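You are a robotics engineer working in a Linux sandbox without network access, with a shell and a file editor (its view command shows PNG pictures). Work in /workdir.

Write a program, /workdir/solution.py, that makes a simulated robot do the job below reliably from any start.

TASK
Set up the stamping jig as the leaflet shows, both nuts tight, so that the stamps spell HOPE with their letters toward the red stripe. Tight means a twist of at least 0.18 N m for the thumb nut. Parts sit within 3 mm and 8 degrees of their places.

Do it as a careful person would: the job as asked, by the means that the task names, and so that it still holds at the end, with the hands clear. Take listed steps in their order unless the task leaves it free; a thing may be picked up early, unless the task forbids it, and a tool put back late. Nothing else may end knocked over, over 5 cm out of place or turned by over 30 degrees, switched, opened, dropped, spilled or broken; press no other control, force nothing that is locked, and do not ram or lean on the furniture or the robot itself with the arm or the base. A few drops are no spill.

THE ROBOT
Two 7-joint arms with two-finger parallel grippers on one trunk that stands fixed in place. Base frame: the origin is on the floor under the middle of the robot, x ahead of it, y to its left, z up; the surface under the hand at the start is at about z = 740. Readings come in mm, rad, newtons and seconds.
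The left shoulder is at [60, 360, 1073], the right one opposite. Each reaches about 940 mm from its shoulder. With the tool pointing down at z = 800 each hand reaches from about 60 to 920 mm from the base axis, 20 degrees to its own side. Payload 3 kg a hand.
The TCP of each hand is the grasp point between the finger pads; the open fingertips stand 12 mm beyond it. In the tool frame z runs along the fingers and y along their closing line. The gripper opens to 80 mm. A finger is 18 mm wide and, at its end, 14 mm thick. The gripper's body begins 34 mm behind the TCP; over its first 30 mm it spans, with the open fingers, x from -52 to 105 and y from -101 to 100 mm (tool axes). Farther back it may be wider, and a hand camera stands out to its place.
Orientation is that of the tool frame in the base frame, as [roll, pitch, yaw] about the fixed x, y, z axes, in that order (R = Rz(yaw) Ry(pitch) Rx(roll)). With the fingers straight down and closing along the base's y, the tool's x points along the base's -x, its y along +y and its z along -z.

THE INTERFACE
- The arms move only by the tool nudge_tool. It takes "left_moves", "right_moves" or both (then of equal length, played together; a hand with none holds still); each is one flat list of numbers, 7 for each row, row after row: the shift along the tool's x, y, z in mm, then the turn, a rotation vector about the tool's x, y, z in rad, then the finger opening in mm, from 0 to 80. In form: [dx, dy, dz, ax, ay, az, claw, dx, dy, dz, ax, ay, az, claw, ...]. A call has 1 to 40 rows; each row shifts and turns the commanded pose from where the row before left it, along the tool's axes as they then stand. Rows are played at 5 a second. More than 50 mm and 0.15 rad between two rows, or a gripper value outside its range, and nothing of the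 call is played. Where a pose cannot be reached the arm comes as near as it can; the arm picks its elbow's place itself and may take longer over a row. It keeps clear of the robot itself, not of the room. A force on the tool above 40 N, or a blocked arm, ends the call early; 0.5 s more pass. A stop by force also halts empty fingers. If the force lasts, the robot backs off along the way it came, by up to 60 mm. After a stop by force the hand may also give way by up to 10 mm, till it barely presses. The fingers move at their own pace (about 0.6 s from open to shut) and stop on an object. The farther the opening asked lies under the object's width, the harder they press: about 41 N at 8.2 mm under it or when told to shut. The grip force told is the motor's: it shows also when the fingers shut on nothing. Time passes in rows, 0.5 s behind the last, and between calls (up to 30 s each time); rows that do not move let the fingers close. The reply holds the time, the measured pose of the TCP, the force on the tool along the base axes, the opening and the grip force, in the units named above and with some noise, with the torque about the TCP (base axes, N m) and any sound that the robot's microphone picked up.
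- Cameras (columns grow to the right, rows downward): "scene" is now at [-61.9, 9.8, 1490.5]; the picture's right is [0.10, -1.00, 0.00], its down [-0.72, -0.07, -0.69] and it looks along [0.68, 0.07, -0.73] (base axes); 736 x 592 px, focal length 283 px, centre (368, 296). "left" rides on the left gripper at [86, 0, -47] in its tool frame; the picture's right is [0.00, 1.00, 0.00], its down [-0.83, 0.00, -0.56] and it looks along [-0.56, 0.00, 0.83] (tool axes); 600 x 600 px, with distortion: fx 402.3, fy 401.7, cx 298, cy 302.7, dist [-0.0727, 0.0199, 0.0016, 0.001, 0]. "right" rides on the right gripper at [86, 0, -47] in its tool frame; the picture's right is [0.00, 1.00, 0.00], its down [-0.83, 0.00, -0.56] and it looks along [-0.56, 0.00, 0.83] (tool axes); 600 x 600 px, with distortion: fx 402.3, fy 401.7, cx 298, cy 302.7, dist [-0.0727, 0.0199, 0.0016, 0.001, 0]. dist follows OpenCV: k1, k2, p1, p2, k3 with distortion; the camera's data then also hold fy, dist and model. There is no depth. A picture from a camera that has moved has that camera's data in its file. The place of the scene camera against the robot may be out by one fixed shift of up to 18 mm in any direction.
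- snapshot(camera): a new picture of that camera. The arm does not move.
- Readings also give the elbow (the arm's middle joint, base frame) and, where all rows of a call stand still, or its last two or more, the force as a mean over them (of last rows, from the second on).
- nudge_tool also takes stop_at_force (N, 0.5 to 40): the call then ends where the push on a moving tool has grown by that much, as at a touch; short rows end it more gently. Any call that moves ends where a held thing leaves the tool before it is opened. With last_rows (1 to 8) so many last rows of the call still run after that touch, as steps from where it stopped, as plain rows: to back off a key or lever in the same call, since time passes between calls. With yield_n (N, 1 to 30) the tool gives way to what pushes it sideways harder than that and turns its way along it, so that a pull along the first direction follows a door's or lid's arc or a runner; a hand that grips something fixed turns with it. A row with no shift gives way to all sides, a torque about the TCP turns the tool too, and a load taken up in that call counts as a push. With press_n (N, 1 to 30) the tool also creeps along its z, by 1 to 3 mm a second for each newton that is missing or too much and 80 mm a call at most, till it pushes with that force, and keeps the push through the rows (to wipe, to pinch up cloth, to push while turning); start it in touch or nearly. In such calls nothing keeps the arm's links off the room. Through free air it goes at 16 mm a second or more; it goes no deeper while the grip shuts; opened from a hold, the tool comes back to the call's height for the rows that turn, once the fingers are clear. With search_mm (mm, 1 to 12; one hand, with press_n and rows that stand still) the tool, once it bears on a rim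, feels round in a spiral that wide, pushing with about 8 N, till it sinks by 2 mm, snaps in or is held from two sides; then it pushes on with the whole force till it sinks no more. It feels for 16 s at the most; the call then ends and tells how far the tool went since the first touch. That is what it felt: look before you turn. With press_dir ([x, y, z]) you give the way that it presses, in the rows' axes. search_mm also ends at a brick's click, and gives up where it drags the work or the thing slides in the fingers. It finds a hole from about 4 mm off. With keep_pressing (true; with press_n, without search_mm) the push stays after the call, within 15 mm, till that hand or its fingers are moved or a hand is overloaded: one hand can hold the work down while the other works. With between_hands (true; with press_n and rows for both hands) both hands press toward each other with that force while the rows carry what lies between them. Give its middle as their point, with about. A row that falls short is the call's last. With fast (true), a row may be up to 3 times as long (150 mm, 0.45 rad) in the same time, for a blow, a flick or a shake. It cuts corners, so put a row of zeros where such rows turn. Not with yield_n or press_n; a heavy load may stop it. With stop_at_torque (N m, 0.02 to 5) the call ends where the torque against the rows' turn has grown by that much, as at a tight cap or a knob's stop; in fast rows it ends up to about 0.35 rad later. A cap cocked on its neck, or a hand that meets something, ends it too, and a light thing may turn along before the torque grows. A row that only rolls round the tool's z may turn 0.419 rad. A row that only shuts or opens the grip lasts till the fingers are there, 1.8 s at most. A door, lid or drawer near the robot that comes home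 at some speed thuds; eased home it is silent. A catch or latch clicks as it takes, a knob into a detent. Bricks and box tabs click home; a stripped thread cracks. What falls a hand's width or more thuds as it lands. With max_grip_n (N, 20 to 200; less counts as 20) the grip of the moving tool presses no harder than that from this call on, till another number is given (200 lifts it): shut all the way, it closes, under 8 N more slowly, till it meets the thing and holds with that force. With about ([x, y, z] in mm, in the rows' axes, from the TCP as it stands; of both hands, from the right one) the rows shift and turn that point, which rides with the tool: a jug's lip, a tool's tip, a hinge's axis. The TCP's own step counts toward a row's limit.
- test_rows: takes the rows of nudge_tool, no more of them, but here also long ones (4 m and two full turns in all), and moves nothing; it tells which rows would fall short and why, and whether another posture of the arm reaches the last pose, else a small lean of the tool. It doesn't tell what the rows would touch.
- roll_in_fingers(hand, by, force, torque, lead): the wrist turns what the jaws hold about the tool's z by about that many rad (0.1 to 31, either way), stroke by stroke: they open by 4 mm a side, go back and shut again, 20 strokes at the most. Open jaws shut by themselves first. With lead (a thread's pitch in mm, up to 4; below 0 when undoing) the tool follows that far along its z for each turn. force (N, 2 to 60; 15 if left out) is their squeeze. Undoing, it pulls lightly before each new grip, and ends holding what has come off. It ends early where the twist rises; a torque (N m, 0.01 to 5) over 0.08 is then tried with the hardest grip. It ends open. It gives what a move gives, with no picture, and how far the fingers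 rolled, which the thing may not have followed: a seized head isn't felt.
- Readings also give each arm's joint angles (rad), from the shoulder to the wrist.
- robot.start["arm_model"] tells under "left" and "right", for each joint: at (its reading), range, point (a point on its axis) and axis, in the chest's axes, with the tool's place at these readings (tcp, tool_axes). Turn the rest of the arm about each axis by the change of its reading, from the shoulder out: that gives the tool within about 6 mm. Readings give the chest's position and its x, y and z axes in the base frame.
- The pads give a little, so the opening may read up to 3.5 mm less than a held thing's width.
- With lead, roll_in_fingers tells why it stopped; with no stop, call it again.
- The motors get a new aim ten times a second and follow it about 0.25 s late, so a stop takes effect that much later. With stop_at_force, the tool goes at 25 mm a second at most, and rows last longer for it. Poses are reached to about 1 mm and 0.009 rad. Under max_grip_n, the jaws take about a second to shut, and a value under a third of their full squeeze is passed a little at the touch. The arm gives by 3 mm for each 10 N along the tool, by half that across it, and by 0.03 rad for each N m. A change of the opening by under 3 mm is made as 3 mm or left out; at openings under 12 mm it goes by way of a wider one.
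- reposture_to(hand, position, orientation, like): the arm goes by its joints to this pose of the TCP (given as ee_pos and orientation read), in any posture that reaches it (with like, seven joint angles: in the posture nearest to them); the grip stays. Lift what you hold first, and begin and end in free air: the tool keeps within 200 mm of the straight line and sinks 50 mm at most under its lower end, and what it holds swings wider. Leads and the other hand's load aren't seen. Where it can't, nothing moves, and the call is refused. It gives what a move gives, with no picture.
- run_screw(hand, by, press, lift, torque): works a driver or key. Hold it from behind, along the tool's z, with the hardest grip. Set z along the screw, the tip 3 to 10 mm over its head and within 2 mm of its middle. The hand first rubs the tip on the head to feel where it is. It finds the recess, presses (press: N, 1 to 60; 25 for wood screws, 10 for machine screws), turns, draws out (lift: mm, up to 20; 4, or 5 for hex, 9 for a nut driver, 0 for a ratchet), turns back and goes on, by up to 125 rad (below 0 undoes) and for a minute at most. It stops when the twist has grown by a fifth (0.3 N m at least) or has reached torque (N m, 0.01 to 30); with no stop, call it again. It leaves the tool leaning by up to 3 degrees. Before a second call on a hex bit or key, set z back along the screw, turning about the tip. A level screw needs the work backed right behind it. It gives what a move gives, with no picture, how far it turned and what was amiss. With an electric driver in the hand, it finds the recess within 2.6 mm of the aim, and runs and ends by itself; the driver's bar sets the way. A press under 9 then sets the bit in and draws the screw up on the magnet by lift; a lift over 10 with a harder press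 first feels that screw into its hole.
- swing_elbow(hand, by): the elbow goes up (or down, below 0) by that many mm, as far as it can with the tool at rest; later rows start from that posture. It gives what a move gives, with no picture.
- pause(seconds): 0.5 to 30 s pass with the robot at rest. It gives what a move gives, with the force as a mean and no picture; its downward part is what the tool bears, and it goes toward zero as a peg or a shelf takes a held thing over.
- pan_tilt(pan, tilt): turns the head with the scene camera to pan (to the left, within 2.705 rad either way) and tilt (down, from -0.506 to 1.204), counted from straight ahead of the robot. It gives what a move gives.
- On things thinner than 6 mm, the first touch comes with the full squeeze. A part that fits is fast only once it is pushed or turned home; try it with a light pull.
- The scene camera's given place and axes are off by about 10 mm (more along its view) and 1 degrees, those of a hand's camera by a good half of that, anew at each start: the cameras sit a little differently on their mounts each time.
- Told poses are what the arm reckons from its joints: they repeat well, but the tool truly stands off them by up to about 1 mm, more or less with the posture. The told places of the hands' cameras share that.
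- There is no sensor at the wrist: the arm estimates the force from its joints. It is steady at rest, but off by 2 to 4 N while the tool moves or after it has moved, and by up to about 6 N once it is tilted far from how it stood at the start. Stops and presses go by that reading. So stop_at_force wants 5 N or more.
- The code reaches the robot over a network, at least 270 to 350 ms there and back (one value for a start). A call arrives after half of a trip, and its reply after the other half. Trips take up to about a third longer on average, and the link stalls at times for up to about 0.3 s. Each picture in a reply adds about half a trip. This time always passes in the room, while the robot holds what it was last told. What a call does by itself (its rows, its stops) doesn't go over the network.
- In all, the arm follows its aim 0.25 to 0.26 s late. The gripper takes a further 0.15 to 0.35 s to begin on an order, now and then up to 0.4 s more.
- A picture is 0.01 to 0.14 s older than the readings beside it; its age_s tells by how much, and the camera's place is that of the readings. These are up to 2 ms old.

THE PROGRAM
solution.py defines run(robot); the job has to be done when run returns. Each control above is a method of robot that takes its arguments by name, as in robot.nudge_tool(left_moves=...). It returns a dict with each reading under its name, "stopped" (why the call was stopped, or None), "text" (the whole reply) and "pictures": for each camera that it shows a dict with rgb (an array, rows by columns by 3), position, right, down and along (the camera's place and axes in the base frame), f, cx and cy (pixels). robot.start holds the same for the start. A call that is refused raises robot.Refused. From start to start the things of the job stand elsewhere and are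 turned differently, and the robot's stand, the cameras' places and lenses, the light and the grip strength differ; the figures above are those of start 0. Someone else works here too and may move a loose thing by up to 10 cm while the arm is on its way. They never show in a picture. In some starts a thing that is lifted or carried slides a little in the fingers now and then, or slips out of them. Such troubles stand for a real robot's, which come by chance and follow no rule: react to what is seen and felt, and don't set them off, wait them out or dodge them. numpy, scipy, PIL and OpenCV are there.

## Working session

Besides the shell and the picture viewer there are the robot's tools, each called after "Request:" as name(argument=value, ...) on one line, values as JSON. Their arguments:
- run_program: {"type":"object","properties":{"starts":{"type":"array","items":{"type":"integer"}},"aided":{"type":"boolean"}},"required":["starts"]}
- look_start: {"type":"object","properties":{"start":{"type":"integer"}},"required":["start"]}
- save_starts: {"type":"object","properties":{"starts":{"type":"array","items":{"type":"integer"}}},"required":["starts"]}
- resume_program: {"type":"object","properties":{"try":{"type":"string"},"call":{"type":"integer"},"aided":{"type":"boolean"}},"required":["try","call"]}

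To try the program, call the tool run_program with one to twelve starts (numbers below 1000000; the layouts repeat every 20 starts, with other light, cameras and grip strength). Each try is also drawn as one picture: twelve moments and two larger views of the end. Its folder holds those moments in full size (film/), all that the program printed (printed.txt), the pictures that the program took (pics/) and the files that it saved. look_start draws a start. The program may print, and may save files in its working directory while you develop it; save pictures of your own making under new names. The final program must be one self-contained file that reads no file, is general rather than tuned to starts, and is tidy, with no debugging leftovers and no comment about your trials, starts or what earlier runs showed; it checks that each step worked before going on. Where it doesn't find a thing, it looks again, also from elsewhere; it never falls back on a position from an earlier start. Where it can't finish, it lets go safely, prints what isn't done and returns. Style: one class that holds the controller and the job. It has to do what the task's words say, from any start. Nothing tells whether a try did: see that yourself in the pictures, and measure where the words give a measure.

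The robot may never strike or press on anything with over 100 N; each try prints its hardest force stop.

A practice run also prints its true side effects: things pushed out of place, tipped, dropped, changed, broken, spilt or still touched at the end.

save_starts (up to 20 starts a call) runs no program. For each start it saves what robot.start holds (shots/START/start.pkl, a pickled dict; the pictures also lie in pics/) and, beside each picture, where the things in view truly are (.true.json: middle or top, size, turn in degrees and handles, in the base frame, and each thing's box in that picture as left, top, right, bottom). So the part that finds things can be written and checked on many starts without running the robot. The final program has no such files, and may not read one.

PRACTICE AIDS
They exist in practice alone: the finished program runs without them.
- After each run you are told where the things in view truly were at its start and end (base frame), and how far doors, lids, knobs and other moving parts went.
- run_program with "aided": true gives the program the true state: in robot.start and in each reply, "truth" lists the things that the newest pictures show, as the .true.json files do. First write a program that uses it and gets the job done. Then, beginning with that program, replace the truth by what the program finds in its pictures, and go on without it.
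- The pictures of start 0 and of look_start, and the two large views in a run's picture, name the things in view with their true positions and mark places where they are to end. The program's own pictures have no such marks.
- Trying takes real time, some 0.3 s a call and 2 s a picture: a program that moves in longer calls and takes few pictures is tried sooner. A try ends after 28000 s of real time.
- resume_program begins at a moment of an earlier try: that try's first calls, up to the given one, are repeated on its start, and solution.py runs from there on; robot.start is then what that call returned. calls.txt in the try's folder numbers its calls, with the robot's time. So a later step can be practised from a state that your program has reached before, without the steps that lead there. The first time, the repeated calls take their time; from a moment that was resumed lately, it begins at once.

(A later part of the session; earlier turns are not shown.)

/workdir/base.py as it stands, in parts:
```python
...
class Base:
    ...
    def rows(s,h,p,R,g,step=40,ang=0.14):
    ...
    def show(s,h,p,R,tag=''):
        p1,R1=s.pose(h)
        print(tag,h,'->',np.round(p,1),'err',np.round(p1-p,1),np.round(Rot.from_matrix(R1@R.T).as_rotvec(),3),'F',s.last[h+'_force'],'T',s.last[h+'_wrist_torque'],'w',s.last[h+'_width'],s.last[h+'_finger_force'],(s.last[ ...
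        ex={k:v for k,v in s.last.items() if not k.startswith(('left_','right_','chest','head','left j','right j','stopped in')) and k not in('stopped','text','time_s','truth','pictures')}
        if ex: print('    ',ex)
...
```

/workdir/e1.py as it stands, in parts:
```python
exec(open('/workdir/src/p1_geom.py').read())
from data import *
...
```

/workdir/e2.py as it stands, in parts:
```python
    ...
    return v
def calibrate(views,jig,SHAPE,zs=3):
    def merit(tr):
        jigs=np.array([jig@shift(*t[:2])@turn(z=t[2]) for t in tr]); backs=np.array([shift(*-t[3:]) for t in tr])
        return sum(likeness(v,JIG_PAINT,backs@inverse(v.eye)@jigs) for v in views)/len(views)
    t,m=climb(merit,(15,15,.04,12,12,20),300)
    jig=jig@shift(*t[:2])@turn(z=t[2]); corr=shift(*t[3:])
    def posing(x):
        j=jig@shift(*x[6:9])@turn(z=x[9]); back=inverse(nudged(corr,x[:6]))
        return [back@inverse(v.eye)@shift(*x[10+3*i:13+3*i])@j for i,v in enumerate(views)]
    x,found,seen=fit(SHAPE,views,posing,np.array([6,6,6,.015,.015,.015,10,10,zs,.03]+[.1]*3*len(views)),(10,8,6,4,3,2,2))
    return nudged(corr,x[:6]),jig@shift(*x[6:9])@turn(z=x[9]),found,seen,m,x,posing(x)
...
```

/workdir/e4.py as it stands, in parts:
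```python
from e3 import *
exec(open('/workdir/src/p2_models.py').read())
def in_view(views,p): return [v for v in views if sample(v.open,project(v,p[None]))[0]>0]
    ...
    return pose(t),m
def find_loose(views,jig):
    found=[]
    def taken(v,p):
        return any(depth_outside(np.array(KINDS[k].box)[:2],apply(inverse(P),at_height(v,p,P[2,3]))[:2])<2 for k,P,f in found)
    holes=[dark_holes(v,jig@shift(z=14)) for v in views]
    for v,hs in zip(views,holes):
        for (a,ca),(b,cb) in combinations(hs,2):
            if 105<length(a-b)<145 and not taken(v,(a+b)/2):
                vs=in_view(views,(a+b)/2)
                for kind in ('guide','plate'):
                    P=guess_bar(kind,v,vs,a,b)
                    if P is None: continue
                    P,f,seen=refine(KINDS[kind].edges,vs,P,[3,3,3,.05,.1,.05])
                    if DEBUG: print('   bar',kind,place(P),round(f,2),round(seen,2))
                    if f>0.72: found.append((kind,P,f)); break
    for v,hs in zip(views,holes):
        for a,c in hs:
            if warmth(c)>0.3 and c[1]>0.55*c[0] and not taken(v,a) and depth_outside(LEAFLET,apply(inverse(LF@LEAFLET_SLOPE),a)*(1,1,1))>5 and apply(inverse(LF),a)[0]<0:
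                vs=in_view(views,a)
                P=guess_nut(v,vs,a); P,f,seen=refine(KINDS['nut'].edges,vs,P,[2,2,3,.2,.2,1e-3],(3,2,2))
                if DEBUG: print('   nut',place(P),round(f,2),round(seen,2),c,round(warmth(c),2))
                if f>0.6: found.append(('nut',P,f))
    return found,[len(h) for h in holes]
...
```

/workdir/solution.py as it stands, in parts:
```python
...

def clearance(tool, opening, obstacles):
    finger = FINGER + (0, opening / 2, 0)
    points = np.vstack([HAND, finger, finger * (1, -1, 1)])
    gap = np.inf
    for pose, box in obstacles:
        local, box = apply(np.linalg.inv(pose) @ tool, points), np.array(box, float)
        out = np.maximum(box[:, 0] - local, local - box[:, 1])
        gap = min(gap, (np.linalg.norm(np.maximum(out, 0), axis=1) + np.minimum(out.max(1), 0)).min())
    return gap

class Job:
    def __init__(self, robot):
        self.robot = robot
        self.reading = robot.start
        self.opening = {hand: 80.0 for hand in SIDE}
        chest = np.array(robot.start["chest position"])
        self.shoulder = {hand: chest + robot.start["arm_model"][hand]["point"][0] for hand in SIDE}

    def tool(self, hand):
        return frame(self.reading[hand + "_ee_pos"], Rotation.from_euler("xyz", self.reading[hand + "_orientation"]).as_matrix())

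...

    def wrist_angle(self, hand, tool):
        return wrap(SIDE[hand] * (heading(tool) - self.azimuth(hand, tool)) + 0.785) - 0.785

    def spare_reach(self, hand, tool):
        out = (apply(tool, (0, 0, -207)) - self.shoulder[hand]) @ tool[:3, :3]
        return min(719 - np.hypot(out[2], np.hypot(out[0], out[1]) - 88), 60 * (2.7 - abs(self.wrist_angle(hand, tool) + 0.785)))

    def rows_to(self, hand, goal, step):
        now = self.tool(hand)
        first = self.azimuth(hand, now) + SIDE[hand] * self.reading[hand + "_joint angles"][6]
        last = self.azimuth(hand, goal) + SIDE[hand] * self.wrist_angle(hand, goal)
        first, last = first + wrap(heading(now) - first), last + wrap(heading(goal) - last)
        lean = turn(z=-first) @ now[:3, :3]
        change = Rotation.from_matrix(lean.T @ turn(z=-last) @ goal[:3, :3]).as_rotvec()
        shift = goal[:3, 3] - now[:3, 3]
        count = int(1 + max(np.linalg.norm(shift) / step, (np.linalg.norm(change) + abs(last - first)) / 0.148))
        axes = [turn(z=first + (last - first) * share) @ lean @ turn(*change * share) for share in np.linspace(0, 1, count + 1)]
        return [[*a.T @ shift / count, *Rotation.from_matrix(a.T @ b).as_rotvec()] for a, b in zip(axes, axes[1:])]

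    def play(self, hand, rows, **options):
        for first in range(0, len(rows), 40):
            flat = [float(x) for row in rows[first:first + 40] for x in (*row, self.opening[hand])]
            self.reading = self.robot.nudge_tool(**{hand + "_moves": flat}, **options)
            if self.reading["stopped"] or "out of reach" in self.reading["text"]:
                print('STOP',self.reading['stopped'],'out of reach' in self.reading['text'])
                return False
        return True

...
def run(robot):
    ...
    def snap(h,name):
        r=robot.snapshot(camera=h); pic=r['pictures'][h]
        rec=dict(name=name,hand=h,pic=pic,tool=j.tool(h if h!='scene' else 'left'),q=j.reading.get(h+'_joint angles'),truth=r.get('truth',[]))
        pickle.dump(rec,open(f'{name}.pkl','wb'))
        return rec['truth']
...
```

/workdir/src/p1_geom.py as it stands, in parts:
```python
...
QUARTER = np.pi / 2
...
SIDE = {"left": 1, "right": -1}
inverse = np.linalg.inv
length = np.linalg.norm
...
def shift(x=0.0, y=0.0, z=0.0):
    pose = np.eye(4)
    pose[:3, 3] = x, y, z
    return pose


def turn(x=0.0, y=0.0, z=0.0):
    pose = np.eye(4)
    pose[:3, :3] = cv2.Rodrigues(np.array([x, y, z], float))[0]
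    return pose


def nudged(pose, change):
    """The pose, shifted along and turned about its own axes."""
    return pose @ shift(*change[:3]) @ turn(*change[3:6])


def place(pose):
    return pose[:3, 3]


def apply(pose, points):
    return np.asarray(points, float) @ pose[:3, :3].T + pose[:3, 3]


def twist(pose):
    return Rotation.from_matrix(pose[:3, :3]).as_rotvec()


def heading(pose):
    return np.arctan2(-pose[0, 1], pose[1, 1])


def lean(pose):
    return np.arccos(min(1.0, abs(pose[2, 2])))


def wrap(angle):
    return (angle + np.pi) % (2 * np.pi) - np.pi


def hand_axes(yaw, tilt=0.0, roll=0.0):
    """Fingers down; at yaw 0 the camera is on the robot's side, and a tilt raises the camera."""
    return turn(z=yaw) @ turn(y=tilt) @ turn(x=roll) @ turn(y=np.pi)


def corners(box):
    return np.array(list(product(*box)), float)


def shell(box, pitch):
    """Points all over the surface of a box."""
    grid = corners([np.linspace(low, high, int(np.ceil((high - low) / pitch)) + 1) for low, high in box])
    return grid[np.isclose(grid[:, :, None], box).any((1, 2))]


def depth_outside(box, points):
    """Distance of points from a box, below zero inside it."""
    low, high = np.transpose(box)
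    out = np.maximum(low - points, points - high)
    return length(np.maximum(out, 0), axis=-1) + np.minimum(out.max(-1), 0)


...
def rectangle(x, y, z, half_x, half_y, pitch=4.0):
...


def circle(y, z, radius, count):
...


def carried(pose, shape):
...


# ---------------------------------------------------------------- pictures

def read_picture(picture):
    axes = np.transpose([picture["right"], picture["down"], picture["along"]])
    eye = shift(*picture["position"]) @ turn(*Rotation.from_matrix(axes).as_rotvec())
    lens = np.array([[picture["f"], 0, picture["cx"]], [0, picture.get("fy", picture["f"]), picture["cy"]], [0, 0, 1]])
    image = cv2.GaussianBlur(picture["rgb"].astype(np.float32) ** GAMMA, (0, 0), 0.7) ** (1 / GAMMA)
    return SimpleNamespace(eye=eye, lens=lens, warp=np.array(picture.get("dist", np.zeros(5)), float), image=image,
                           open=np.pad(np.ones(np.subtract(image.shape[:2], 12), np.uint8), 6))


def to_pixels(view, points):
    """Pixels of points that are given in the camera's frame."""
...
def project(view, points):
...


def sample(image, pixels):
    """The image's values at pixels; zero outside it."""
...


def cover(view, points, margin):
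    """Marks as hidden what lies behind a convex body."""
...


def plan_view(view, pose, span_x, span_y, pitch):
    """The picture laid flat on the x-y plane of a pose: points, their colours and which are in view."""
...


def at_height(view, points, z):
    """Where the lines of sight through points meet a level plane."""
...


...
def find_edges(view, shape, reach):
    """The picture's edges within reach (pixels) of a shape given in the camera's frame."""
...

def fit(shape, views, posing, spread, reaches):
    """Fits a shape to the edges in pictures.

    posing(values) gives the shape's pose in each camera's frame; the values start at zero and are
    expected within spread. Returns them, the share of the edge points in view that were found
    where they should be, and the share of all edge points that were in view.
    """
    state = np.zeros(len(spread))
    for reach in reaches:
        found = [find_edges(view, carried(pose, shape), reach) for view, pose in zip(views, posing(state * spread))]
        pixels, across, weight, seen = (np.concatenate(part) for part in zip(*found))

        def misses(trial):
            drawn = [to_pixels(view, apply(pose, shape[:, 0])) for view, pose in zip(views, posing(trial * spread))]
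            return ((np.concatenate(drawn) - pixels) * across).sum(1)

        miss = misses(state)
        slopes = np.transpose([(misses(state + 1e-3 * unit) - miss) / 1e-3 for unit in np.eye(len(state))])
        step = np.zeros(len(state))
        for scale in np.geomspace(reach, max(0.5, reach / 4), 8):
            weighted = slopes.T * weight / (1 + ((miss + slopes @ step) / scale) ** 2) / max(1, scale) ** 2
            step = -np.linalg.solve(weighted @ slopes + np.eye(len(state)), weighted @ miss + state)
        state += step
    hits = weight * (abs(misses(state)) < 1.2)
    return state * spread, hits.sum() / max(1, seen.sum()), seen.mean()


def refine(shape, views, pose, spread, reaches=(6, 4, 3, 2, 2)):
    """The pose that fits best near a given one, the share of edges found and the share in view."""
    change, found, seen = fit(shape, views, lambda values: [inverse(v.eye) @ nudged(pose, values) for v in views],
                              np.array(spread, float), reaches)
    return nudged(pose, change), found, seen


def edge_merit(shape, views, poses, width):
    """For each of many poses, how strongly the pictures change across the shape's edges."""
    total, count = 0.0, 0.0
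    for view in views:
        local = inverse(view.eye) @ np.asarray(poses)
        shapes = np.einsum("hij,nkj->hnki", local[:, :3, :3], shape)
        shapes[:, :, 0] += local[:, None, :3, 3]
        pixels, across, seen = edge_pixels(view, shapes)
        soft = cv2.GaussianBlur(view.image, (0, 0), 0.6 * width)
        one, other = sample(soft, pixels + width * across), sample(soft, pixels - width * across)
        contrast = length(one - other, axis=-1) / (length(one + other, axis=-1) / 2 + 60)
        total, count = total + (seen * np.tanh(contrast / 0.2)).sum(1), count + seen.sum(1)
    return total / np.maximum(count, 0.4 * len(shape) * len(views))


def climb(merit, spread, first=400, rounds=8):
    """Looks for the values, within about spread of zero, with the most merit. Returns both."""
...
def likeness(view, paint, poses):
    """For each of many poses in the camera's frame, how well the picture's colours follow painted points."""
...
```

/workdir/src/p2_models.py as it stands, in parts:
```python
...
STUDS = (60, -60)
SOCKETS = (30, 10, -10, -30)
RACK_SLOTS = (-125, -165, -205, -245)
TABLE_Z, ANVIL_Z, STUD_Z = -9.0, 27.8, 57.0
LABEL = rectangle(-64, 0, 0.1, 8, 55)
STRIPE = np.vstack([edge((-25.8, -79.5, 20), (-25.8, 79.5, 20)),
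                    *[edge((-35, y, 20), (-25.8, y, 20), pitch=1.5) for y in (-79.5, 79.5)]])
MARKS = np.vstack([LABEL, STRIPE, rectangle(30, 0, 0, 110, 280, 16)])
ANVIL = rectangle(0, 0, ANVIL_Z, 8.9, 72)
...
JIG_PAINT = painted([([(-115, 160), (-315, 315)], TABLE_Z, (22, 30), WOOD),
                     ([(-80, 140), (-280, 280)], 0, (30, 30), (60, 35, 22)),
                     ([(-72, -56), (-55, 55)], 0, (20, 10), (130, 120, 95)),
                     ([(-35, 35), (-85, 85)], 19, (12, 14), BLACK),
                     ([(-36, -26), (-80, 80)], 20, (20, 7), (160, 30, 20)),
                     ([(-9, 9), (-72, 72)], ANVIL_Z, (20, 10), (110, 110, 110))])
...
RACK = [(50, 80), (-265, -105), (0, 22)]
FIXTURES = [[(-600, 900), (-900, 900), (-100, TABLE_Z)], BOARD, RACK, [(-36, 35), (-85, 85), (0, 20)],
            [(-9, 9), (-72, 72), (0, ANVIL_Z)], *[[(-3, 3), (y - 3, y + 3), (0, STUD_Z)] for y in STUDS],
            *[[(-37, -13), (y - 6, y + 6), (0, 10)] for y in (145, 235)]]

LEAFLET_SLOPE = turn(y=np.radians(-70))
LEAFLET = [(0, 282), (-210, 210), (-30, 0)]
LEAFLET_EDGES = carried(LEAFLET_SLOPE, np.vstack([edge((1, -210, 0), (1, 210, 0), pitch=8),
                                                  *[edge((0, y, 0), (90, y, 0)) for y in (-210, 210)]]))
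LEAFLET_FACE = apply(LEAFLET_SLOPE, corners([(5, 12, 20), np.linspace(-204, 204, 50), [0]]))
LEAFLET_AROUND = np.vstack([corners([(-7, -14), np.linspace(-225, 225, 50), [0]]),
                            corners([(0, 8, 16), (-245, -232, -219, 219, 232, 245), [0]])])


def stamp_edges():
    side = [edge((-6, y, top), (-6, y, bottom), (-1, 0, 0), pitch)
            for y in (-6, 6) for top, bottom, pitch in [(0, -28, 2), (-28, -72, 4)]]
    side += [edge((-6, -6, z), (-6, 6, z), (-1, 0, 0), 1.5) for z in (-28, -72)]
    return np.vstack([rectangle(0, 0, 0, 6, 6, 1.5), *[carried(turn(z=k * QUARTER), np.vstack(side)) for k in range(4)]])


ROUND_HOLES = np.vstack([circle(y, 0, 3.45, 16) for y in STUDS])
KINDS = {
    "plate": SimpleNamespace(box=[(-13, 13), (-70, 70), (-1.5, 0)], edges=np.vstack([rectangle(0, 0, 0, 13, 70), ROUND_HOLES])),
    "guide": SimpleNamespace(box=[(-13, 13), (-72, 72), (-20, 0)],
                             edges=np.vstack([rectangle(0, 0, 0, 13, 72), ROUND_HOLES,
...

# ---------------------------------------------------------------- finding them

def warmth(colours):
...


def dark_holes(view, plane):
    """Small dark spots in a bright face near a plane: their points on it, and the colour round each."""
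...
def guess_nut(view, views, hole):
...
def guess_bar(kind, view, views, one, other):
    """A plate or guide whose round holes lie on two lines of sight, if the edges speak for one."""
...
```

```bash
cd /workdir/src && python - <<'E'
s=open('p1_geom.py').read()
a=s.index('def fit(shape'); b=s.index('def refine(')
s=s[:a]+'''def fit(shape, views, posing, spread, reaches):
    """Fits a shape to the edges in pictures.

    posing(values) gives the shape's pose in each camera's frame; the values start at zero and are
    expected within spread. Each camera may also stand a little off its told place. Returns the
    values and the share of the edge points in view that were found where they should be.
    """
    def poses(trial):
        offsets = 0.15 * trial[len(spread):].reshape(-1, 3)
        return [shift(*offset) @ pose for offset, pose in zip(offsets, posing(trial[:len(spread)] * spread))]

    def misses(trial):
        drawn = [to_pixels(view, apply(pose, shape[:, 0])) for view, pose in zip(views, poses(trial))]
        return ((np.concatenate(drawn) - pixels) * across).sum(1)

    state = np.zeros(len(spread) + 3 * len(views))
    free = np.eye(len(state))[:len(state) if len(views) > 1 else len(spread)]
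    for reach in reaches:
        found = [find_edges(view, carried(pose, shape), reach) for view, pose in zip(views, poses(state))]
        pixels, across, weight, seen = (np.concatenate(part) for part in zip(*found))
        miss = misses(state)
        slopes = np.transpose([(misses(state + 1e-3 * unit) - miss) / 1e-3 for unit in free]) @ free
        step = np.zeros(len(state))
        for scale in np.geomspace(reach, max(0.5, reach / 4), 8):
            weighted = slopes.T * weight / (1 + ((miss + slopes @ step) / scale) ** 2) / max(1, scale) ** 2
            step = -np.linalg.solve(weighted @ slopes + np.eye(len(state)), weighted @ miss + state)
        state += step
    hits = weight * (abs(misses(state)) < 1.3)
    return state[:len(spread)] * spread, hits.sum() / max(seen.sum(), 0.15 * len(shape))


def refine(shape, views, pose, spread, reaches=(6, 4, 3, 2, 2)):
    """The pose that fits best near a given one, and the share of the edges found."""
    change, found = fit(shape, views, lambda values: [inverse(view.eye) @ nudged(pose, values) for view in views],
                        np.array(spread, float), reaches)
    return nudged(pose, change), found


'''+s[s.index('def edge_merit'):]
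s=s.replace('''        soft = cv2.GaussianBlur(view.image, (0, 0), 0.6 * width)
        one, other = sample(soft, pixels + width * across), sample(soft, pixels - width * across)
''','''        one, other = (sample(view.soft, pixels + side * width * across) for side in (1, -1))
''').replace('''image=image,
                           open=''','''image=image,
                           soft=cv2.GaussianBlur(image, (0, 0), 1.0), open=''').replace("np.maximum(count, 0.4 * len(shape) * len(views))","np.maximum(count, 0.2 * len(shape) * len(views))")
open('p1_geom.py','w').write(s)

s=open('p2_models.py').read()
a=s.index('LEAFLET_SLOPE ='); b=s.index('def stamp_edges')
s=s[:a]+'''LEAFLET_SLOPE = turn(y=np.radians(-70))
LEAFLET = [(-10, 288), (-218, 218), (-60, 7)]
LEAFLET_FACE = apply(LEAFLET_SLOPE, corners([(5, 12, 20), np.linspace(-204, 204, 50), [0]]))
LEAFLET_AROUND = np.vstack([corners([(-7, -14), np.linspace(-225, 225, 50), [0]]),
                            corners([(0, 8, 16), (-245, -232, -219, 219, 232, 245), [0]])])

HAND = np.vstack([shell(box, pitch) for box, pitch in [
    ([(-19, 19), (-102, 102), (-50, -34)], 10), ([(-31, 31), (-102, 102), (-126, -50)], 26),
    ([(-53, -26), (-19, 19), (-85, -42)], 10), ([(72, 112), (-20, 20), (-84, -38)], 10),
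    ([(25, 85), (-12, 12), (-90, -60)], 15), ([(-55, 55), (-55, 55), (-300, -126)], 45)]])
FINGER = np.vstack([shell(box, 7) for box in [
    [(-9, 9), (0, 14), (-6, 12)], [(-10.5, 10.5), (0, 20), (-20, -6)], [(-10.5, 10.5), (0, 27), (-34, -20)]]])
PAD, WRIST, FOREARM_REACH = 7.0, 207.0, 719.0


def fingers(opening):
    return [(FINGER + (0, opening / 2, 0)) * (1, side, 1) for side in (1, -1)]


'''+s[b:]
a=s.index('KINDS = {'); b=s.index('# ---------------------------------------------------------------- finding')
s=s[:a]+'''SQUARE_HOLES = np.vstack([rectangle(0, y, 0, 6.45, 6.45, 2.5) for y in SOCKETS])
# hold: the range of heights, from the top face, for the middle of the pads. keys: the points that must meet
# their mates. way_in: how far the part travels from meeting them to its seat.
KINDS = {
    "plate": SimpleNamespace(box=[(-13, 13), (-70, 70), (-1.5, 0)], hold=(-1, 2), way_in=29.5,
                             keys=[(0, y, 0) for y in STUDS], edges=np.vstack([rectangle(0, 0, 0, 13, 70), ROUND_HOLES])),
    "guide": SimpleNamespace(box=[(-13, 13), (-72, 72), (-20, 0)], hold=(-9, -1), way_in=28.0,
                             keys=[(0, y, -20) for y in STUDS],
                             edges=np.vstack([rectangle(0, 0, 0, 13, 72), ROUND_HOLES, SQUARE_HOLES])),
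    "nut": SimpleNamespace(box=[(-13, 13), (-13, 13), (-14, 0)], hold=(-5.5, -2), way_in=2.0,
                           keys=[(0, 0, -14)], edges=np.vstack([circle(0, 0, 12.7, 48), circle(0, 0, 3.1, 20)])),
    "stamp": SimpleNamespace(box=[(-6, 6), (-6, 6), (-72, 0)], hold=(-13, -8), way_in=20.0,
                             keys=[(0, -6, -72), (0, 6, -72)], edges=stamp_edges()),
}
PLATE_SEAT, GUIDE_SEAT = shift(z=ANVIL_Z + 1.5), shift(z=ANVIL_Z + 21.5)
NUT_START_Z, NUT_HOME_Z, PITCH = 69.0, ANVIL_Z + 35.5, 1.0


'''+s[b:]
s+='''

def guess_leaflet(views, jig):
    """The leaflet's foot: where the table's warm colour gives way to pale card."""
    pale = []
    for view in views:
        pixels = project(view, apply(jig, JIG_PAINT[0][JIG_PAINT[0][:, 2] == TABLE_Z]))
        wood = np.median(warmth(sample(view.image, pixels[sample(view.open, pixels) > 0])))
        pale.append(np.clip((wood - warmth(view.image)) / 0.25 - 1.3, -1, 1).astype(np.float32) * view.open)
    points = np.vstack([LEAFLET_FACE, LEAFLET_AROUND])
    signs = np.where(np.arange(len(points)) < len(LEAFLET_FACE), 1, -1) / len(points)

    def pose(values):
        return jig @ shift(200 + values[0], values[1], TABLE_Z) @ turn(z=values[2])

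    def merit(trials):
        placed = np.array([apply(pose(trial), points) for trial in trials])
        return np.mean([sample(image, project(view, placed)) @ signs for view, image in zip(views, pale)], axis=0)

    values, best = climb(merit, (70, 220, 0.3), 1200)
    return pose(values) if best > 0.15 else None


def guess_jig(view, around, spread, trials):
    def pose(values):
        return around @ shift(*values[:2]) @ turn(z=values[2])

    values, match = climb(lambda tried: likeness(view, JIG_PAINT, inverse(view.eye) @ np.array([pose(t) for t in tried])),
                          spread, trials)
    return pose(values) if match > 0.6 else None


def hand_eye(views, jig):
    """From pictures of the bare jig: how the camera sits off its told place, the jig's pose, the share of edges found."""
    def merit(trials):
        jigs = np.array([jig @ shift(*trial[:2]) @ turn(z=trial[2]) for trial in trials])
        backs = np.array([shift(*-trial[3:]) for trial in trials])
        return sum(likeness(view, JIG_PAINT, backs @ inverse(view.eye) @ jigs) for view in views)

    rough, _ = climb(merit, (15, 15, 0.04, 12, 12, 20), 300)

    def solved(values):
        return nudged(shift(*rough[3:]), values), jig @ shift(*values[6:9] + (*rough[:2], 0)) @ turn(z=rough[2] + values[9])

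    def posing(values):
        offset, pose = solved(values)
        return [inverse(view.eye @ offset) @ pose for view in views]

    values, found = fit(np.vstack([MARKS, ANVIL]), views, posing,
                        np.array([6, 6, 6, 0.015, 0.015, 0.015, 10, 10, 3, 0.03]), (10, 8, 6, 4, 3, 2, 2))
    return *solved(values), found


def letter_match(view, stamp, letter):
    """How much the label on a stamp's front looks like a letter."""
    _, colours, _ = plan_view(view, stamp @ shift(-6.2, 0, -13.5) @ turn(y=QUARTER), (-7, 7), (-4.75, 4.75), 0.25)
    glyph = cv2.putText(np.zeros((140, 140), np.uint8), letter, (15, 120), cv2.FONT_HERSHEY_SIMPLEX, 4, 255, 12)
    left, top, width, height = cv2.boundingRect(glyph)
    glyph = cv2.resize(glyph[top:top + height, left:left + width], (25, 34), interpolation=cv2.INTER_AREA)
    glyph = cv2.GaussianBlur(np.pad(glyph, 3).astype(np.float32), (0, 0), 1.5)
    return cv2.matchTemplate(-colours[:, ::-1].mean(-1), glyph, cv2.TM_CCOEFF_NORMED).max()
'''
open('p2_models.py','w').write(s)
E
cat > p3_job.py <<'E'


# ---------------------------------------------------------------- the robot and the job

WORD = "HOPE"
TORQUE = 0.3
HOVER = 45.0
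STILL = [0.0] * 6
PROBES = [(0, 0), (0, 0), (0, 0.8), (0, -0.8), (0.8, 0), (-0.8, 0), (0, 1.6), (0, -1.6), (1.5, 0), (-1.5, 0)]


class Setback(Exception):
    """A step did not work out; the job looks again and repeats it."""


class StampingJob:
    def __init__(self, robot):
        self.robot = robot
        self.tool = {}
        self.take(robot.start)
        start = robot.start
        self.shoulder = {hand: np.add(start["chest position"], start["arm_model"][hand]["point"][0]) for hand in SIDE}
        self.mount = {hand: inverse(self.tool[hand]) @ read_picture(start["pictures"][hand]).eye for hand in SIDE}
        self.table = TABLE_HEIGHT
        self.camera_offset = {}
        self.opening = dict.fromkeys(SIDE, 80.0)
        self.jig = self.leaflet = self.held = None
        self.parts = []

    # ------------------------------------------------------------ moving

    def take(self, reading):
        self.reading = reading
        for hand in SIDE:
            axes = Rotation.from_euler("xyz", reading[hand + "_orientation"])
            self.tool[hand] = shift(*reading[hand + "_ee_pos"]) @ turn(*axes.as_rotvec())
        return reading

    def play(self, hand, rows, **options):
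        """Plays rows; tells whether they ran to their end."""
        for first in range(0, len(rows), 40):
            moves = [float(value) for row in rows[first:first + 40] for value in (*row, self.opening[hand])]
            reply = self.take(self.robot.nudge_tool(**{hand + "_moves": moves}, **options))
            if reply["stopped"] or "out of reach" in reply["text"]:
                return False
        return True

    def azimuth(self, hand, tool):
        out = apply(tool, (0, 0, -WRIST)) - self.shoulder[hand]
        return np.arctan2(out[1], out[0])

    def wrist_angle(self, hand, tool):
        """About what the last joint reads at a pose, counted from the middle of its range."""
        return wrap(SIDE[hand] * (heading(tool) - self.azimuth(hand, tool)) + 0.95)

    def spare_reach(self, hand, tool):
        out = (apply(tool, (0, 0, -WRIST)) - self.shoulder[hand]) @ tool[:3, :3]
        return min(FOREARM_REACH - np.hypot(out[2], np.hypot(out[0], out[1]) - 88),
                   60 * (2.7 - abs(self.wrist_angle(hand, tool))))

    def track(self, hand, goals, step=45.0):
        """Poses a row apart from the tool through goals, turning the way that the wrist allows."""
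        poses = [self.tool[hand]]
        yaw = self.azimuth(hand, poses[0]) + SIDE[hand] * self.reading[hand + "_joint angles"][6]
        yaw += wrap(heading(poses[0]) - yaw)
        for goal in goals:
            start = poses[-1]
            end_yaw = self.azimuth(hand, goal) + SIDE[hand] * (self.wrist_angle(hand, goal) - 0.95)
            upright = turn(z=-yaw) @ shift(*-place(start)) @ start
            tipping = twist(inverse(upright) @ turn(z=-end_yaw) @ goal)
            way = place(goal) - place(start)
            count = int(1 + max(length(way) / step, (length(tipping) + abs(end_yaw - yaw)) / 0.148))
            poses += [shift(*place(start) + share * way) @ turn(z=yaw + share * (end_yaw - yaw)) @ upright
                      @ turn(*share * tipping) for share in np.linspace(0, 1, count + 1)[1:]] + [goal]
            yaw = end_yaw
        return poses

    def follow(self, hand, poses, **options):
        steps = [inverse(one) @ other for one, other in zip(poses, poses[1:])]
        return self.play(hand, [[*place(step), *twist(step)] for step in steps], **options)

    def rise(self, hand, by, step=20.0, **options):
        """Moves straight up, or down."""
        heights = np.linspace(0, by, int(abs(by) / step) + 2)
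        return self.follow(hand, [shift(z=z) @ self.tool[hand] for z in heights], **options)

    def lower_to(self, hand, z, step=2.0):
        """Feels its way down to a height; tells how far above it the tool was stopped."""
        for _ in range(4):
            before = self.tool[hand][2, 3]
            if self.rise(hand, z - before, step, stop_at_force=6) or before - self.tool[hand][2, 3] < 1.5:
                break
            if self.tool[hand][2, 3] - z < 3.5:
                break
        return self.tool[hand][2, 3] - z

    def settle(self, hand, goal, keys, within):
        """Brings key points, given in the tool's frame, sideways to where a goal puts them."""
        self.follow(hand, self.track(hand, [goal], 15.0))
        for _ in range(8):
            miss = apply(goal, keys) - apply(self.tool[hand], keys)
            error = inverse(self.tool[hand]) @ goal
            if length(miss[:, :2], axis=1).max() < within and length(twist(error)) < 0.012:
                break
            self.play(hand, [[*0.7 * np.clip(place(error), -20, 20), *0.7 * np.clip(twist(error), -0.1, 0.1)], STILL])

    def grip(self, hand, opening):
        self.opening[hand] = opening
        self.play(hand, [STILL] * 3)
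        return self.reading[hand + "_width"]

    def obstacles(self, without=None):
        if self.jig is None:
            return []
        boxes = [(self.jig, box) for box in FIXTURES]
        boxes += [(self.pose_of(part), KINDS[part.kind].box) for part in self.parts if part not in (without, self.held)]
        if self.leaflet is None:
            boxes += [(self.jig @ shift(160, y, TABLE_Z) @ LEAFLET_SLOPE, LEAFLET) for y in (-200, 200)]
        else:
            boxes.append((self.leaflet @ LEAFLET_SLOPE, LEAFLET))
        return [(inverse(pose), np.array(box, float)) for pose, box in boxes]

    def clearance(self, tool, opening, obstacles, load=np.zeros((0, 3))):
        """The least gap round the fingers and a load, or 4 mm less than that round the hand; 40 at most."""
        points = np.vstack([HAND, *fingers(opening), load])
        allowance, gap = 4 * (np.arange(len(points)) < len(HAND)), 40.0
        for into, box in obstacles:
            local = apply(into @ tool, points)
            if (local.min(0) < box[:, 1] + gap + 4).all() and (local.max(0) > box[:, 0] - gap - 4).all():
                gap = min(gap, (depth_outside(box, local) - allowance).min())
        return gap

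    def travel(self, hand, goal, opening=None):
        """Goes to a pose over everything that is in the way, with the other arm parked."""
        for other in SIDE:
            if other != hand and length(place(self.tool[other]) - place(self.parking(other))) > 30:
                self.cross(other, self.parking(other), 80.0)
        self.cross(hand, goal, opening)

    def cross(self, hand, goal, opening):
        now, obstacles = self.tool[hand], self.obstacles()
        load = apply(self.held.grip, shell(KINDS[self.held.kind].box, 10)) if self.held else np.zeros((0, 3))
        width = self.reading[hand + "_width"]
        wanted = min(15, *[self.clearance(end, width, obstacles, load) - 1 for end in (now, goal)])
        routes = []
        for up, back in sorted(product((0, 20, 40, 70, 100, 140), (0, 40, 90)), key=sum):
            z = max(now[2, 3], goal[2, 3]) + up
            over = [shift(-back, 0, z - end[2, 3]) @ end for end in (now, goal)]
            stops = [stop for stop, end in zip(over, (now, goal)) if length(place(stop) - place(end)) > 3]
            poses = self.track(hand, stops + [goal])
            checked = self.track(hand, stops + [goal], 20.0)[1:]
            if min(self.spare_reach(hand, pose) for pose in checked) > min(5, self.spare_reach(hand, now) - 1):
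                gap = min(self.clearance(pose, width, obstacles, load) for pose in checked)
                routes.append((gap, poses))
                if gap >= wanted:
                    break
        if not routes or max(gap for gap, _ in routes) < min(0, wanted):
            raise Setback(f"no free way for the {hand} hand")
        if not self.follow(hand, max(routes, key=lambda route: route[0])[1]):
            raise Setback(f"the {hand} hand was stopped on its way")
        if opening is not None and opening != self.opening[hand]:
            self.grip(hand, opening)

    def parking(self, hand):
        return shift(*self.shoulder[hand] + (360, 40 * SIDE[hand], -40)) @ hand_axes(0)

    # ------------------------------------------------------------ looking

    def look(self, hand):
        view = read_picture(self.robot.snapshot(camera=hand)["pictures"][hand])
        view.tool = self.tool[hand] = view.eye @ inverse(self.mount[hand])
        view.eye = view.eye @ self.camera_offset.get(hand, np.eye(4))
        view.frame = view.open.copy()
        for finger in fingers(self.reading[hand + "_width"]):
            cover(view, apply(view.tool, finger), 6 if hand in self.camera_offset else 25)
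        return view

    def look_at(self, hand, target, yaw, tilt, distance):
        """Looks at a point of the jig's frame, from as near to the pose asked as reach and obstacles allow."""
        axes, obstacles = turn(z=heading(self.jig)) @ hand_axes(yaw, tilt), self.obstacles()
        tool = shift(*apply(self.jig, target) - apply(axes @ self.mount[hand], (0, 0, distance))) @ axes
        for _ in range(80):
            if self.spare_reach(hand, tool) < 15:
                inward = (self.shoulder[hand] - place(tool)) * (1, 1, 0)
                tool = shift(*5 * inward / length(inward)) @ tool
            elif self.clearance(tool, 80, obstacles) < 20:
                tool = shift(-2, 0, 5) @ tool
            else:
                self.travel(hand, tool, 80.0)
                return self.look(hand)
        raise Setback(f"no place to look from with the {hand} hand")

    def find_jig(self):
        """Finds the jig roughly, with the head's camera or else from above with the hands'."""
        table = shift(650, 0, self.table - TABLE_Z)
        pictures = [self.robot.start["pictures"]["scene"]]
        for pan in (0.0, 0.4, -0.4, None):
            self.jig = guess_jig(read_picture(pictures.pop()), table, (280, 380, 0.7), 7000)
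            if self.jig is not None:
                return
            if pan is not None:
                for hand in SIDE:
                    self.cross(hand, self.parking(hand), 80.0)
                self.take(self.robot.pan_tilt(pan=pan, tilt=0.8))
                pictures.append(self.robot.snapshot(camera="scene")["pictures"]["scene"])
        for hand in SIDE:
            self.travel(hand, shift(520, 120 * SIDE[hand], self.table + 320) @ hand_axes(0, 0.15), 80.0)
            self.jig = guess_jig(self.look(hand), table, (280, 380, 0.7), 7000)
            if self.jig is not None:
                return
        raise Setback("the jig is not in sight")

    def calibrate(self, hand):
        """Learns how a hand's camera sits on its mount, from several views of the bare jig."""
        self.camera_offset.pop(hand, None)
        views = [self.look_at(hand, (-20, 0, 15), 0, 0, 260)]
        jig = guess_jig(views[0], self.jig, (120, 120, 0.3), 2000)
        if jig is None:
            self.jig = None
            raise Setback("the jig is not where it seemed to be")
        self.jig = jig
        for yaw, tilt, distance in [(0.8, -0.2, 180), (0, 0.3, 160), (-0.8, -0.35, 190), (-2.2, -0.1, 190), (-1.57, 0.25, 170)]:
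            views.append(self.look_at(hand, (-20, 0, 15), SIDE[hand] * yaw, tilt, distance))
        offset, jig, found = hand_eye(views, self.jig)
        if found < 0.6:
            raise Setback(f"the {hand} camera's pictures of the jig do not agree")
        self.camera_offset[hand], self.jig = offset, jig

    def pose_of(self, part):
        return self.jig @ part.pose

    def hidden(self, view, but=None):
        """A copy of a view in which the parts that stand over the board hide what is behind them."""
        view = SimpleNamespace(**{**vars(view), "open": view.open.copy()})
        for part in self.parts:
            if part is not but:
                pose = view.tool @ part.grip if part is self.held else self.pose_of(part)
                cover(view, apply(pose, corners(KINDS[part.kind].box)), 4)
        return view

    def follow_jig(self, view):
        """Measures the jig anew, since the board that carries it lies loose."""
        view = self.hidden(view)
        marks = np.vstack([LABEL, STRIPE, ANVIL])
        jig, found = refine(marks, [view], self.jig, (2, 2, 0.5, 0.0005, 0.0005, 0.02), (10, 6, 4, 3, 2, 2))
        if found < 0.55:
            jig = guess_jig(view, self.jig, (110, 110, 0.3), 2000)
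            if jig is not None:
                jig, found = refine(marks, [view], jig, (4, 4, 0.5, 0.0005, 0.0005, 0.03), (14, 10, 6, 4, 3, 2, 2))
        if found < 0.55:
            raise Setback("the jig is not seen well enough")
        self.jig = jig

    def survey(self, hand, wide=False):
        """Pictures of a hand's half of the board and of the table round it."""
        side = SIDE[hand]
        looks = [((50, 180, 0), -QUARTER, 0.3, 280), ((20, 190, 0), 0, 0.15, 300), ((30, 0, 0), 0, 0.15, 300)]
        if wide:
            looks += [((-90, 100, 0), 0, 0.3, 280), ((0, 320, 0), 0, 0.2, 300), ((110, 120, 0), -2.2, 0.2, 240),
                      ((100, 200, 0), -0.7, 0.1, 220)]
        return [self.look_at(hand, (x, side * y, z), side * yaw, tilt, distance) for (x, y, z), yaw, tilt, distance in looks]

    def behind_leaflet(self, point):
        x, y, _ = apply(inverse(self.leaflet), point) if self.leaflet is not None else (-1, 0, 0)
        return x > 0 and abs(y) < 330

    def find_loose(self, views):
        """Finds the plate, the guide and the nuts that are not yet on the jig, by their round holes."""
        self.parts = [part for part in self.parts if part.seated or part.kind == "stamp"]
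        fixed = [self.hidden(view) for view in views]
        for view in fixed:
            cover(view, apply(self.jig, corners([(55, 75), RACK[1], (22, 22)])), 0)
        holes = [[hole for hole in dark_holes(view, self.jig @ shift(z=14)) if not self.behind_leaflet(hole[0])] for view in fixed]

        def known(view, point):
            return any(depth_outside(KINDS[part.kind].box, apply(inverse(pose), at_height(view, point, pose[2, 3]))) < 3
                       for part in self.parts for pose in [self.pose_of(part)] if part.kind != "stamp")

        def showing(point):
            return [view for view in fixed if sample(view.open, project(view, point[None]))[0]]

        def note(kind, pose, found):
            if found > 0.65 and -12 < (inverse(self.jig) @ pose)[2, 3] < 80:
                self.parts.append(Part(kind, self.levelled(kind, inverse(self.jig) @ pose), found))
                return True

        for view, spots in zip(fixed, holes):
            for (one, _), (other, _) in combinations(spots, 2):
                if 105 < length(one - other) < 150 and not known(view, one) and not known(view, other):
                    for kind in ("guide", "plate"):
                        near = showing((one + other) / 2) or [view]
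                        pose = guess_bar(kind, view, near, one, other)
                        if pose is not None and note(kind, *refine(KINDS[kind].edges, near, pose, (3, 3, 3, 0.05, 0.1, 0.05))):
                            break
        for view, spots in zip(fixed, holes):
            for hole, colour in spots:
                if warmth(colour) > 0.3 and colour[1] > 0.55 * colour[0] and not known(view, hole):
                    near = showing(hole) or [view]
                    note("nut", *refine(KINDS["nut"].edges, near, guess_nut(view, near, hole), (2, 2, 3, 0.2, 0.2, 1e-3), (3, 2, 2)))

    @staticmethod
    def levelled(kind, pose):
        """A pose without the slight lean that is only an error of measuring."""
        flat = lean(pose) < (0.15 if kind == "nut" else 0.06)
        return shift(*place(pose)) @ turn(z=heading(pose)) if flat else pose

    def loose(self, kind):
        return sorted((part for part in self.parts if part.kind == kind and not part.seated), key=lambda part: -part.found)

    def need(self, kind):
        """The loose parts of a kind; looks for them if none is known."""
        for wide in (False, True):
            if not self.loose(kind):
                self.find_loose([view for hand in SIDE for view in self.survey(hand, wide)])
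        if not self.loose(kind):
            raise Setback(f"no {kind} is in sight")
        return self.loose(kind)

    def read_stamps(self, hand):
        """Finds the stamps in the rack and reads their letters."""
        self.parts = [part for part in self.parts if part.kind != "stamp"]
        stamps = [Part("stamp", shift(65, y, 72)) for y in RACK_SLOTS]
        self.parts += stamps
        view = self.look_at(hand, (65, np.mean(RACK_SLOTS), 55), 0, -0.25, 170)
        for stamp in stamps:
            if not self.measure(stamp, view):
                raise Setback("a stamp is not in the rack")
        matches = np.array([[letter_match(view, self.pose_of(stamp), letter) for letter in WORD] for stamp in stamps])
        order = max(permutations(range(len(WORD))), key=lambda order: matches[range(len(WORD)), order].sum())
        if matches[range(len(WORD)), order].mean() < 0.5:
            raise Setback("the letters cannot be read")
        for stamp, index in zip(stamps, order):
            stamp.letter = index

    def measure(self, part, view):
        """Measures a part anew near where it was; tells whether it is there."""
        edges, pose, view = KINDS[part.kind].edges, self.pose_of(part), self.hidden(view, part)
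        spin = 1e-3 if part.kind == "nut" else 0.06
        start, _ = climb(lambda trials: edge_merit(edges, [view], [nudged(pose, (x, y, 0, 0, 0, a)) for x, y, a in trials], 2.5),
                         (6, 6, spin), 150, 4)
        tip = 0.01 if lean(part.pose) < 0.01 and part.kind != "stamp" else 0.04
        pose, found = refine(edges, [view], nudged(pose, (*start[:2], 0, 0, 0, start[2])), (2, 2, 0.7, tip, tip, spin), (4, 3, 2, 2))
        if found > 0.55:
            part.pose = self.levelled(part.kind, inverse(self.jig) @ pose)
        return found > 0.55

    def check_grip(self, hand, view):
        """Measures how the held part sits in the fingers; it may have slid along them or turned between them."""
        part = self.held
        kind = KINDS[part.kind]
        if self.reading[hand + "_width"] < 2 * kind.box[0][1] - 4.5:
            self.lose(f"the {part.kind} slipped out of the fingers")
        view = SimpleNamespace(**{**vars(view), "open": view.frame})

        def posing(values):
            return [inverse(view.eye) @ view.tool @ nudged(np.eye(4), values) @ grip]

        results = []
        for slide in (0, 1):
            grip = part.grip
            if slide:
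                (x, z, pitch), _ = climb(lambda trials: edge_merit(
                    kind.edges, [view], [view.tool @ shift(x, 0, z) @ turn(y=pitch) @ grip for x, z, pitch in trials], 4), (12, 12, 0.4), 1500)
                grip = shift(x, 0, z) @ turn(y=pitch) @ grip
            values, found = fit(kind.edges, [view], posing, np.array([1.5, 0.4, 0.7, 0.005, 0.03, 0.005]), (10, 6, 4, 3, 2))
            results.append((found - 0.05 * slide, nudged(np.eye(4), values) @ grip))
        part.found, grip = max(results, key=lambda result: result[0])
        if part.found < 0.35:
            raise Setback(f"the {part.kind} is not seen well in the fingers")
        part.grip = grip

    def lose(self, why):
        self.parts.remove(self.held)
        self.held = None
        raise Setback(why)

    # ------------------------------------------------------------ handling

    def plan_grasp(self, hand, part, seat=None, upright=False):
        """The best grasp (tool pose in the part's frame), its opening and merit; the merit is above 0 if it can be done.

        With a seat, in the jig's frame, the grasp must also serve for setting the part there.
        """
        kind, pose, obstacles = KINDS[part.kind], self.pose_of(part), self.obstacles(part)
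        round_part = part.kind == "nut"
        ends = [pose] + ([self.jig @ seat] if seat is not None and not round_part else [])
        width = 2 * kind.box[0][1]
        spread = np.array([np.pi if round_part else 0, 0 if upright else 1.1 if round_part else 0.5,
                           0.6 if round_part and not upright else 0, 30 if part.kind in ("plate", "guide") else 0, 1, 1])

        def grasp(trial):
            yaw, tilt, roll, along, height, narrow = np.clip(trial, -1, 1) * spread
            axes = hand_axes(yaw - SIDE[hand] * QUARTER, tilt, roll)
            pivot = shift(0, along, np.interp(abs(height), (0, 1), kind.hold))
            cost = 2 * abs(tilt) + 6 * abs(roll) + abs(along) / 20 + abs(height) / 2 + abs(narrow) / 2 + abs(yaw) / 20
            return pivot @ axes @ shift(z=-PAD), width + 14 - 8 * abs(narrow), cost

        def merit(trial):
            tool, opening, cost = grasp(trial)
            spare = min(self.spare_reach(hand, shift(z=z) @ end @ tool) for end in ends for z in (0, HOVER))
            if spare < 0:
                return spare - 100
            gap = self.clearance(ends[0] @ tool, opening, obstacles)
            if gap > 0:
                gap = min(gap, self.clearance(shift(z=HOVER / 2) @ ends[0] @ tool, opening, obstacles),
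                          *[self.clearance(end @ tool, width + 6, obstacles) for end in ends[1:]])
            return 5 * min(gap - 0.5, (spare - 6) / 5, 1.5) + (4 - min(cost, 8) / 2) * (gap > 0.5 and spare > 6)

        trial = np.zeros(6)
        best = merit(trial)
        if best < 11:
            trial, best = climb(lambda trials: np.array([merit(t) for t in trials]), spread > 0, 500 if round_part else 120, 6 if round_part else 3)
        return *grasp(trial)[:2], best

    def pick(self, hand, part, grasp, opening):
        """Looks at a part from over it, takes it and lifts it."""
        before = self.pose_of(part)
        self.travel(hand, shift(z=HOVER) @ before @ grasp, opening)
        if not self.measure(part, self.look(hand)):
            self.parts.remove(part)
            raise Setback(f"the {part.kind} is not where it was")
        pose = self.pose_of(part)
        tool = pose @ grasp
        if length(place(pose) - place(before)) > 3 and self.clearance(tool, opening, self.obstacles(part)) < 0.5:
            raise Setback(f"the {part.kind} has shifted")
        self.settle(hand, shift(z=20) @ tool, np.zeros((1, 3)), 0.7)
        if self.lower_to(hand, tool[2, 3], 4.0) > 3:
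            self.rise(hand, HOVER)
            self.parts.remove(part)
            raise Setback(f"the fingers met something beside the {part.kind}")
        width = self.grip(hand, 0.0)
        if abs(width - 2 * KINDS[part.kind].box[0][1] + 0.5) > 3.5:
            self.grip(hand, opening)
            self.rise(hand, HOVER)
            self.parts.remove(part)
            raise Setback(f"the fingers missed the {part.kind}")
        self.held, part.grip = part, self.squared(inverse(self.tool[hand]) @ pose, part.kind)
        self.rise(hand, 25, 5.0)
        self.rise(hand, HOVER - 25)
        self.check_grip(hand, self.look(hand))

    @staticmethod
    def squared(grip, kind):
        """A part's pose in the tool's frame after the closing fingers have centred and squared it."""
        across = grip[1, :3] * ((1, 1, 0) if kind == "nut" else (1, 0, 0))
        swing = np.cross(grip[:3, :3] @ across / length(across), (0, 1, 0))
        pad = shift(z=PAD)
        grip = pad @ turn(*swing) @ inverse(pad) @ grip
        return shift(y=-grip[1, 3]) @ grip

    def insert(self, hand, seat):
        """Carries the held part over its seat (in the jig's frame) and lowers it home, still holding it."""
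        part = self.held
        kind = KINDS[part.kind]

        def goal(x=0.0, y=0.0, z=0.0):
            return self.jig @ shift(x, y, z) @ seat @ inverse(part.grip)

        self.travel(hand, goal(z=kind.way_in + 12))
        for probe in PROBES:
            view = self.look(hand)
            self.check_grip(hand, view)
            self.follow_jig(view)
            self.settle(hand, goal(*probe, kind.way_in + 4), apply(part.grip, kind.keys), 0.3)
            self.lower_to(hand, goal(z=-2.5)[2, 3])
            view = self.look(hand)
            self.check_grip(hand, view)
            miss = apply(view.tool @ part.grip, kind.keys) - apply(self.jig @ seat, kind.keys)
            if abs(miss).max() < 2.5:
                return
            self.rise(hand, goal(z=kind.way_in + 10)[2, 3] - self.tool[hand][2, 3], 4.0)
            self.settle(hand, goal(z=kind.way_in + 10), np.zeros((1, 3)), 2.0)
        raise Setback(f"the {part.kind} does not go in")

    def release(self, hand, lift=HOVER):
        part = self.held
        part.pose = inverse(self.jig) @ self.tool[hand] @ part.grip
        self.grip(hand, self.reading[hand + "_width"] + 10)
        self.held = None
        if lift:
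            self.rise(hand, lift)

    def mount_part(self, part, seat, hands):
        """Takes a plate, guide or stamp with the hand that can, and sets it in its seat."""
        for hand in hands:
            if part.kind != "stamp" and np.cos(heading(part.pose)) < 0:
                part.pose = part.pose @ turn(z=np.pi)
            grasp, opening, merit = self.plan_grasp(hand, part, seat)
            if merit > 0:
                break
        else:
            raise Setback(f"the {part.kind} cannot be reached")
        self.pick(hand, part, grasp, opening)
        self.insert(hand, seat)
        self.release(hand)
        part.pose = seat
        view = self.look(hand)
        self.follow_jig(view)
        if not self.measure(part, view) or length(place(part.pose) - place(seat)) > 3:
            self.parts.remove(part)
            raise Setback(f"the {part.kind} has not stayed in its seat")
        part.pose, part.seated = seat, True

    def set_aside(self, hand):
        """Puts the held nut down level, on a free spot that both hands reach."""
        part, obstacles, choices = self.held, self.obstacles(), []
        now = self.tool[hand] @ part.grip
        for x, y, yaw, level in product((-55, -20, 15), (-190, -150, -115, 115), np.arange(-2.4, 2.5, 0.4), (1.0, 0.7, 0.4)):
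            spot = self.jig @ shift(x, y, 14)
            pitch = np.arctan2(part.grip[0, 2], -part.grip[2, 2])
            axes = hand_axes(yaw, -level * pitch)
            low = apply(axes @ part.grip, corners(KINDS["nut"].box) * (1, 0, 1))
            tool = shift(*place(spot) - (*low.mean(0)[:2], low[:, 2].min() + 14)) @ axes
            again = [self.spare_reach(other, spot @ hand_axes(-side * QUARTER)) for other, side in SIDE.items()]
            if min(self.spare_reach(hand, tool), *again) > 12:
                choices.append((length(place(tool) - place(now)) / 100 + abs(wrap(yaw - heading(self.tool[hand]))) + 9 * (1 - level), tool, spot))
        for _, tool, spot in sorted(choices, key=lambda choice: choice[0]):
            room = min(depth_outside(box, apply(into, place(spot))) for into, box in obstacles[2:])
            if room > 30 and self.clearance(shift(z=1) @ tool, 40, obstacles) > 0:
                self.travel(hand, shift(z=25) @ tool)
                self.check_grip(hand, self.look(hand))
                self.lower_to(hand, tool[2, 3] - 3)
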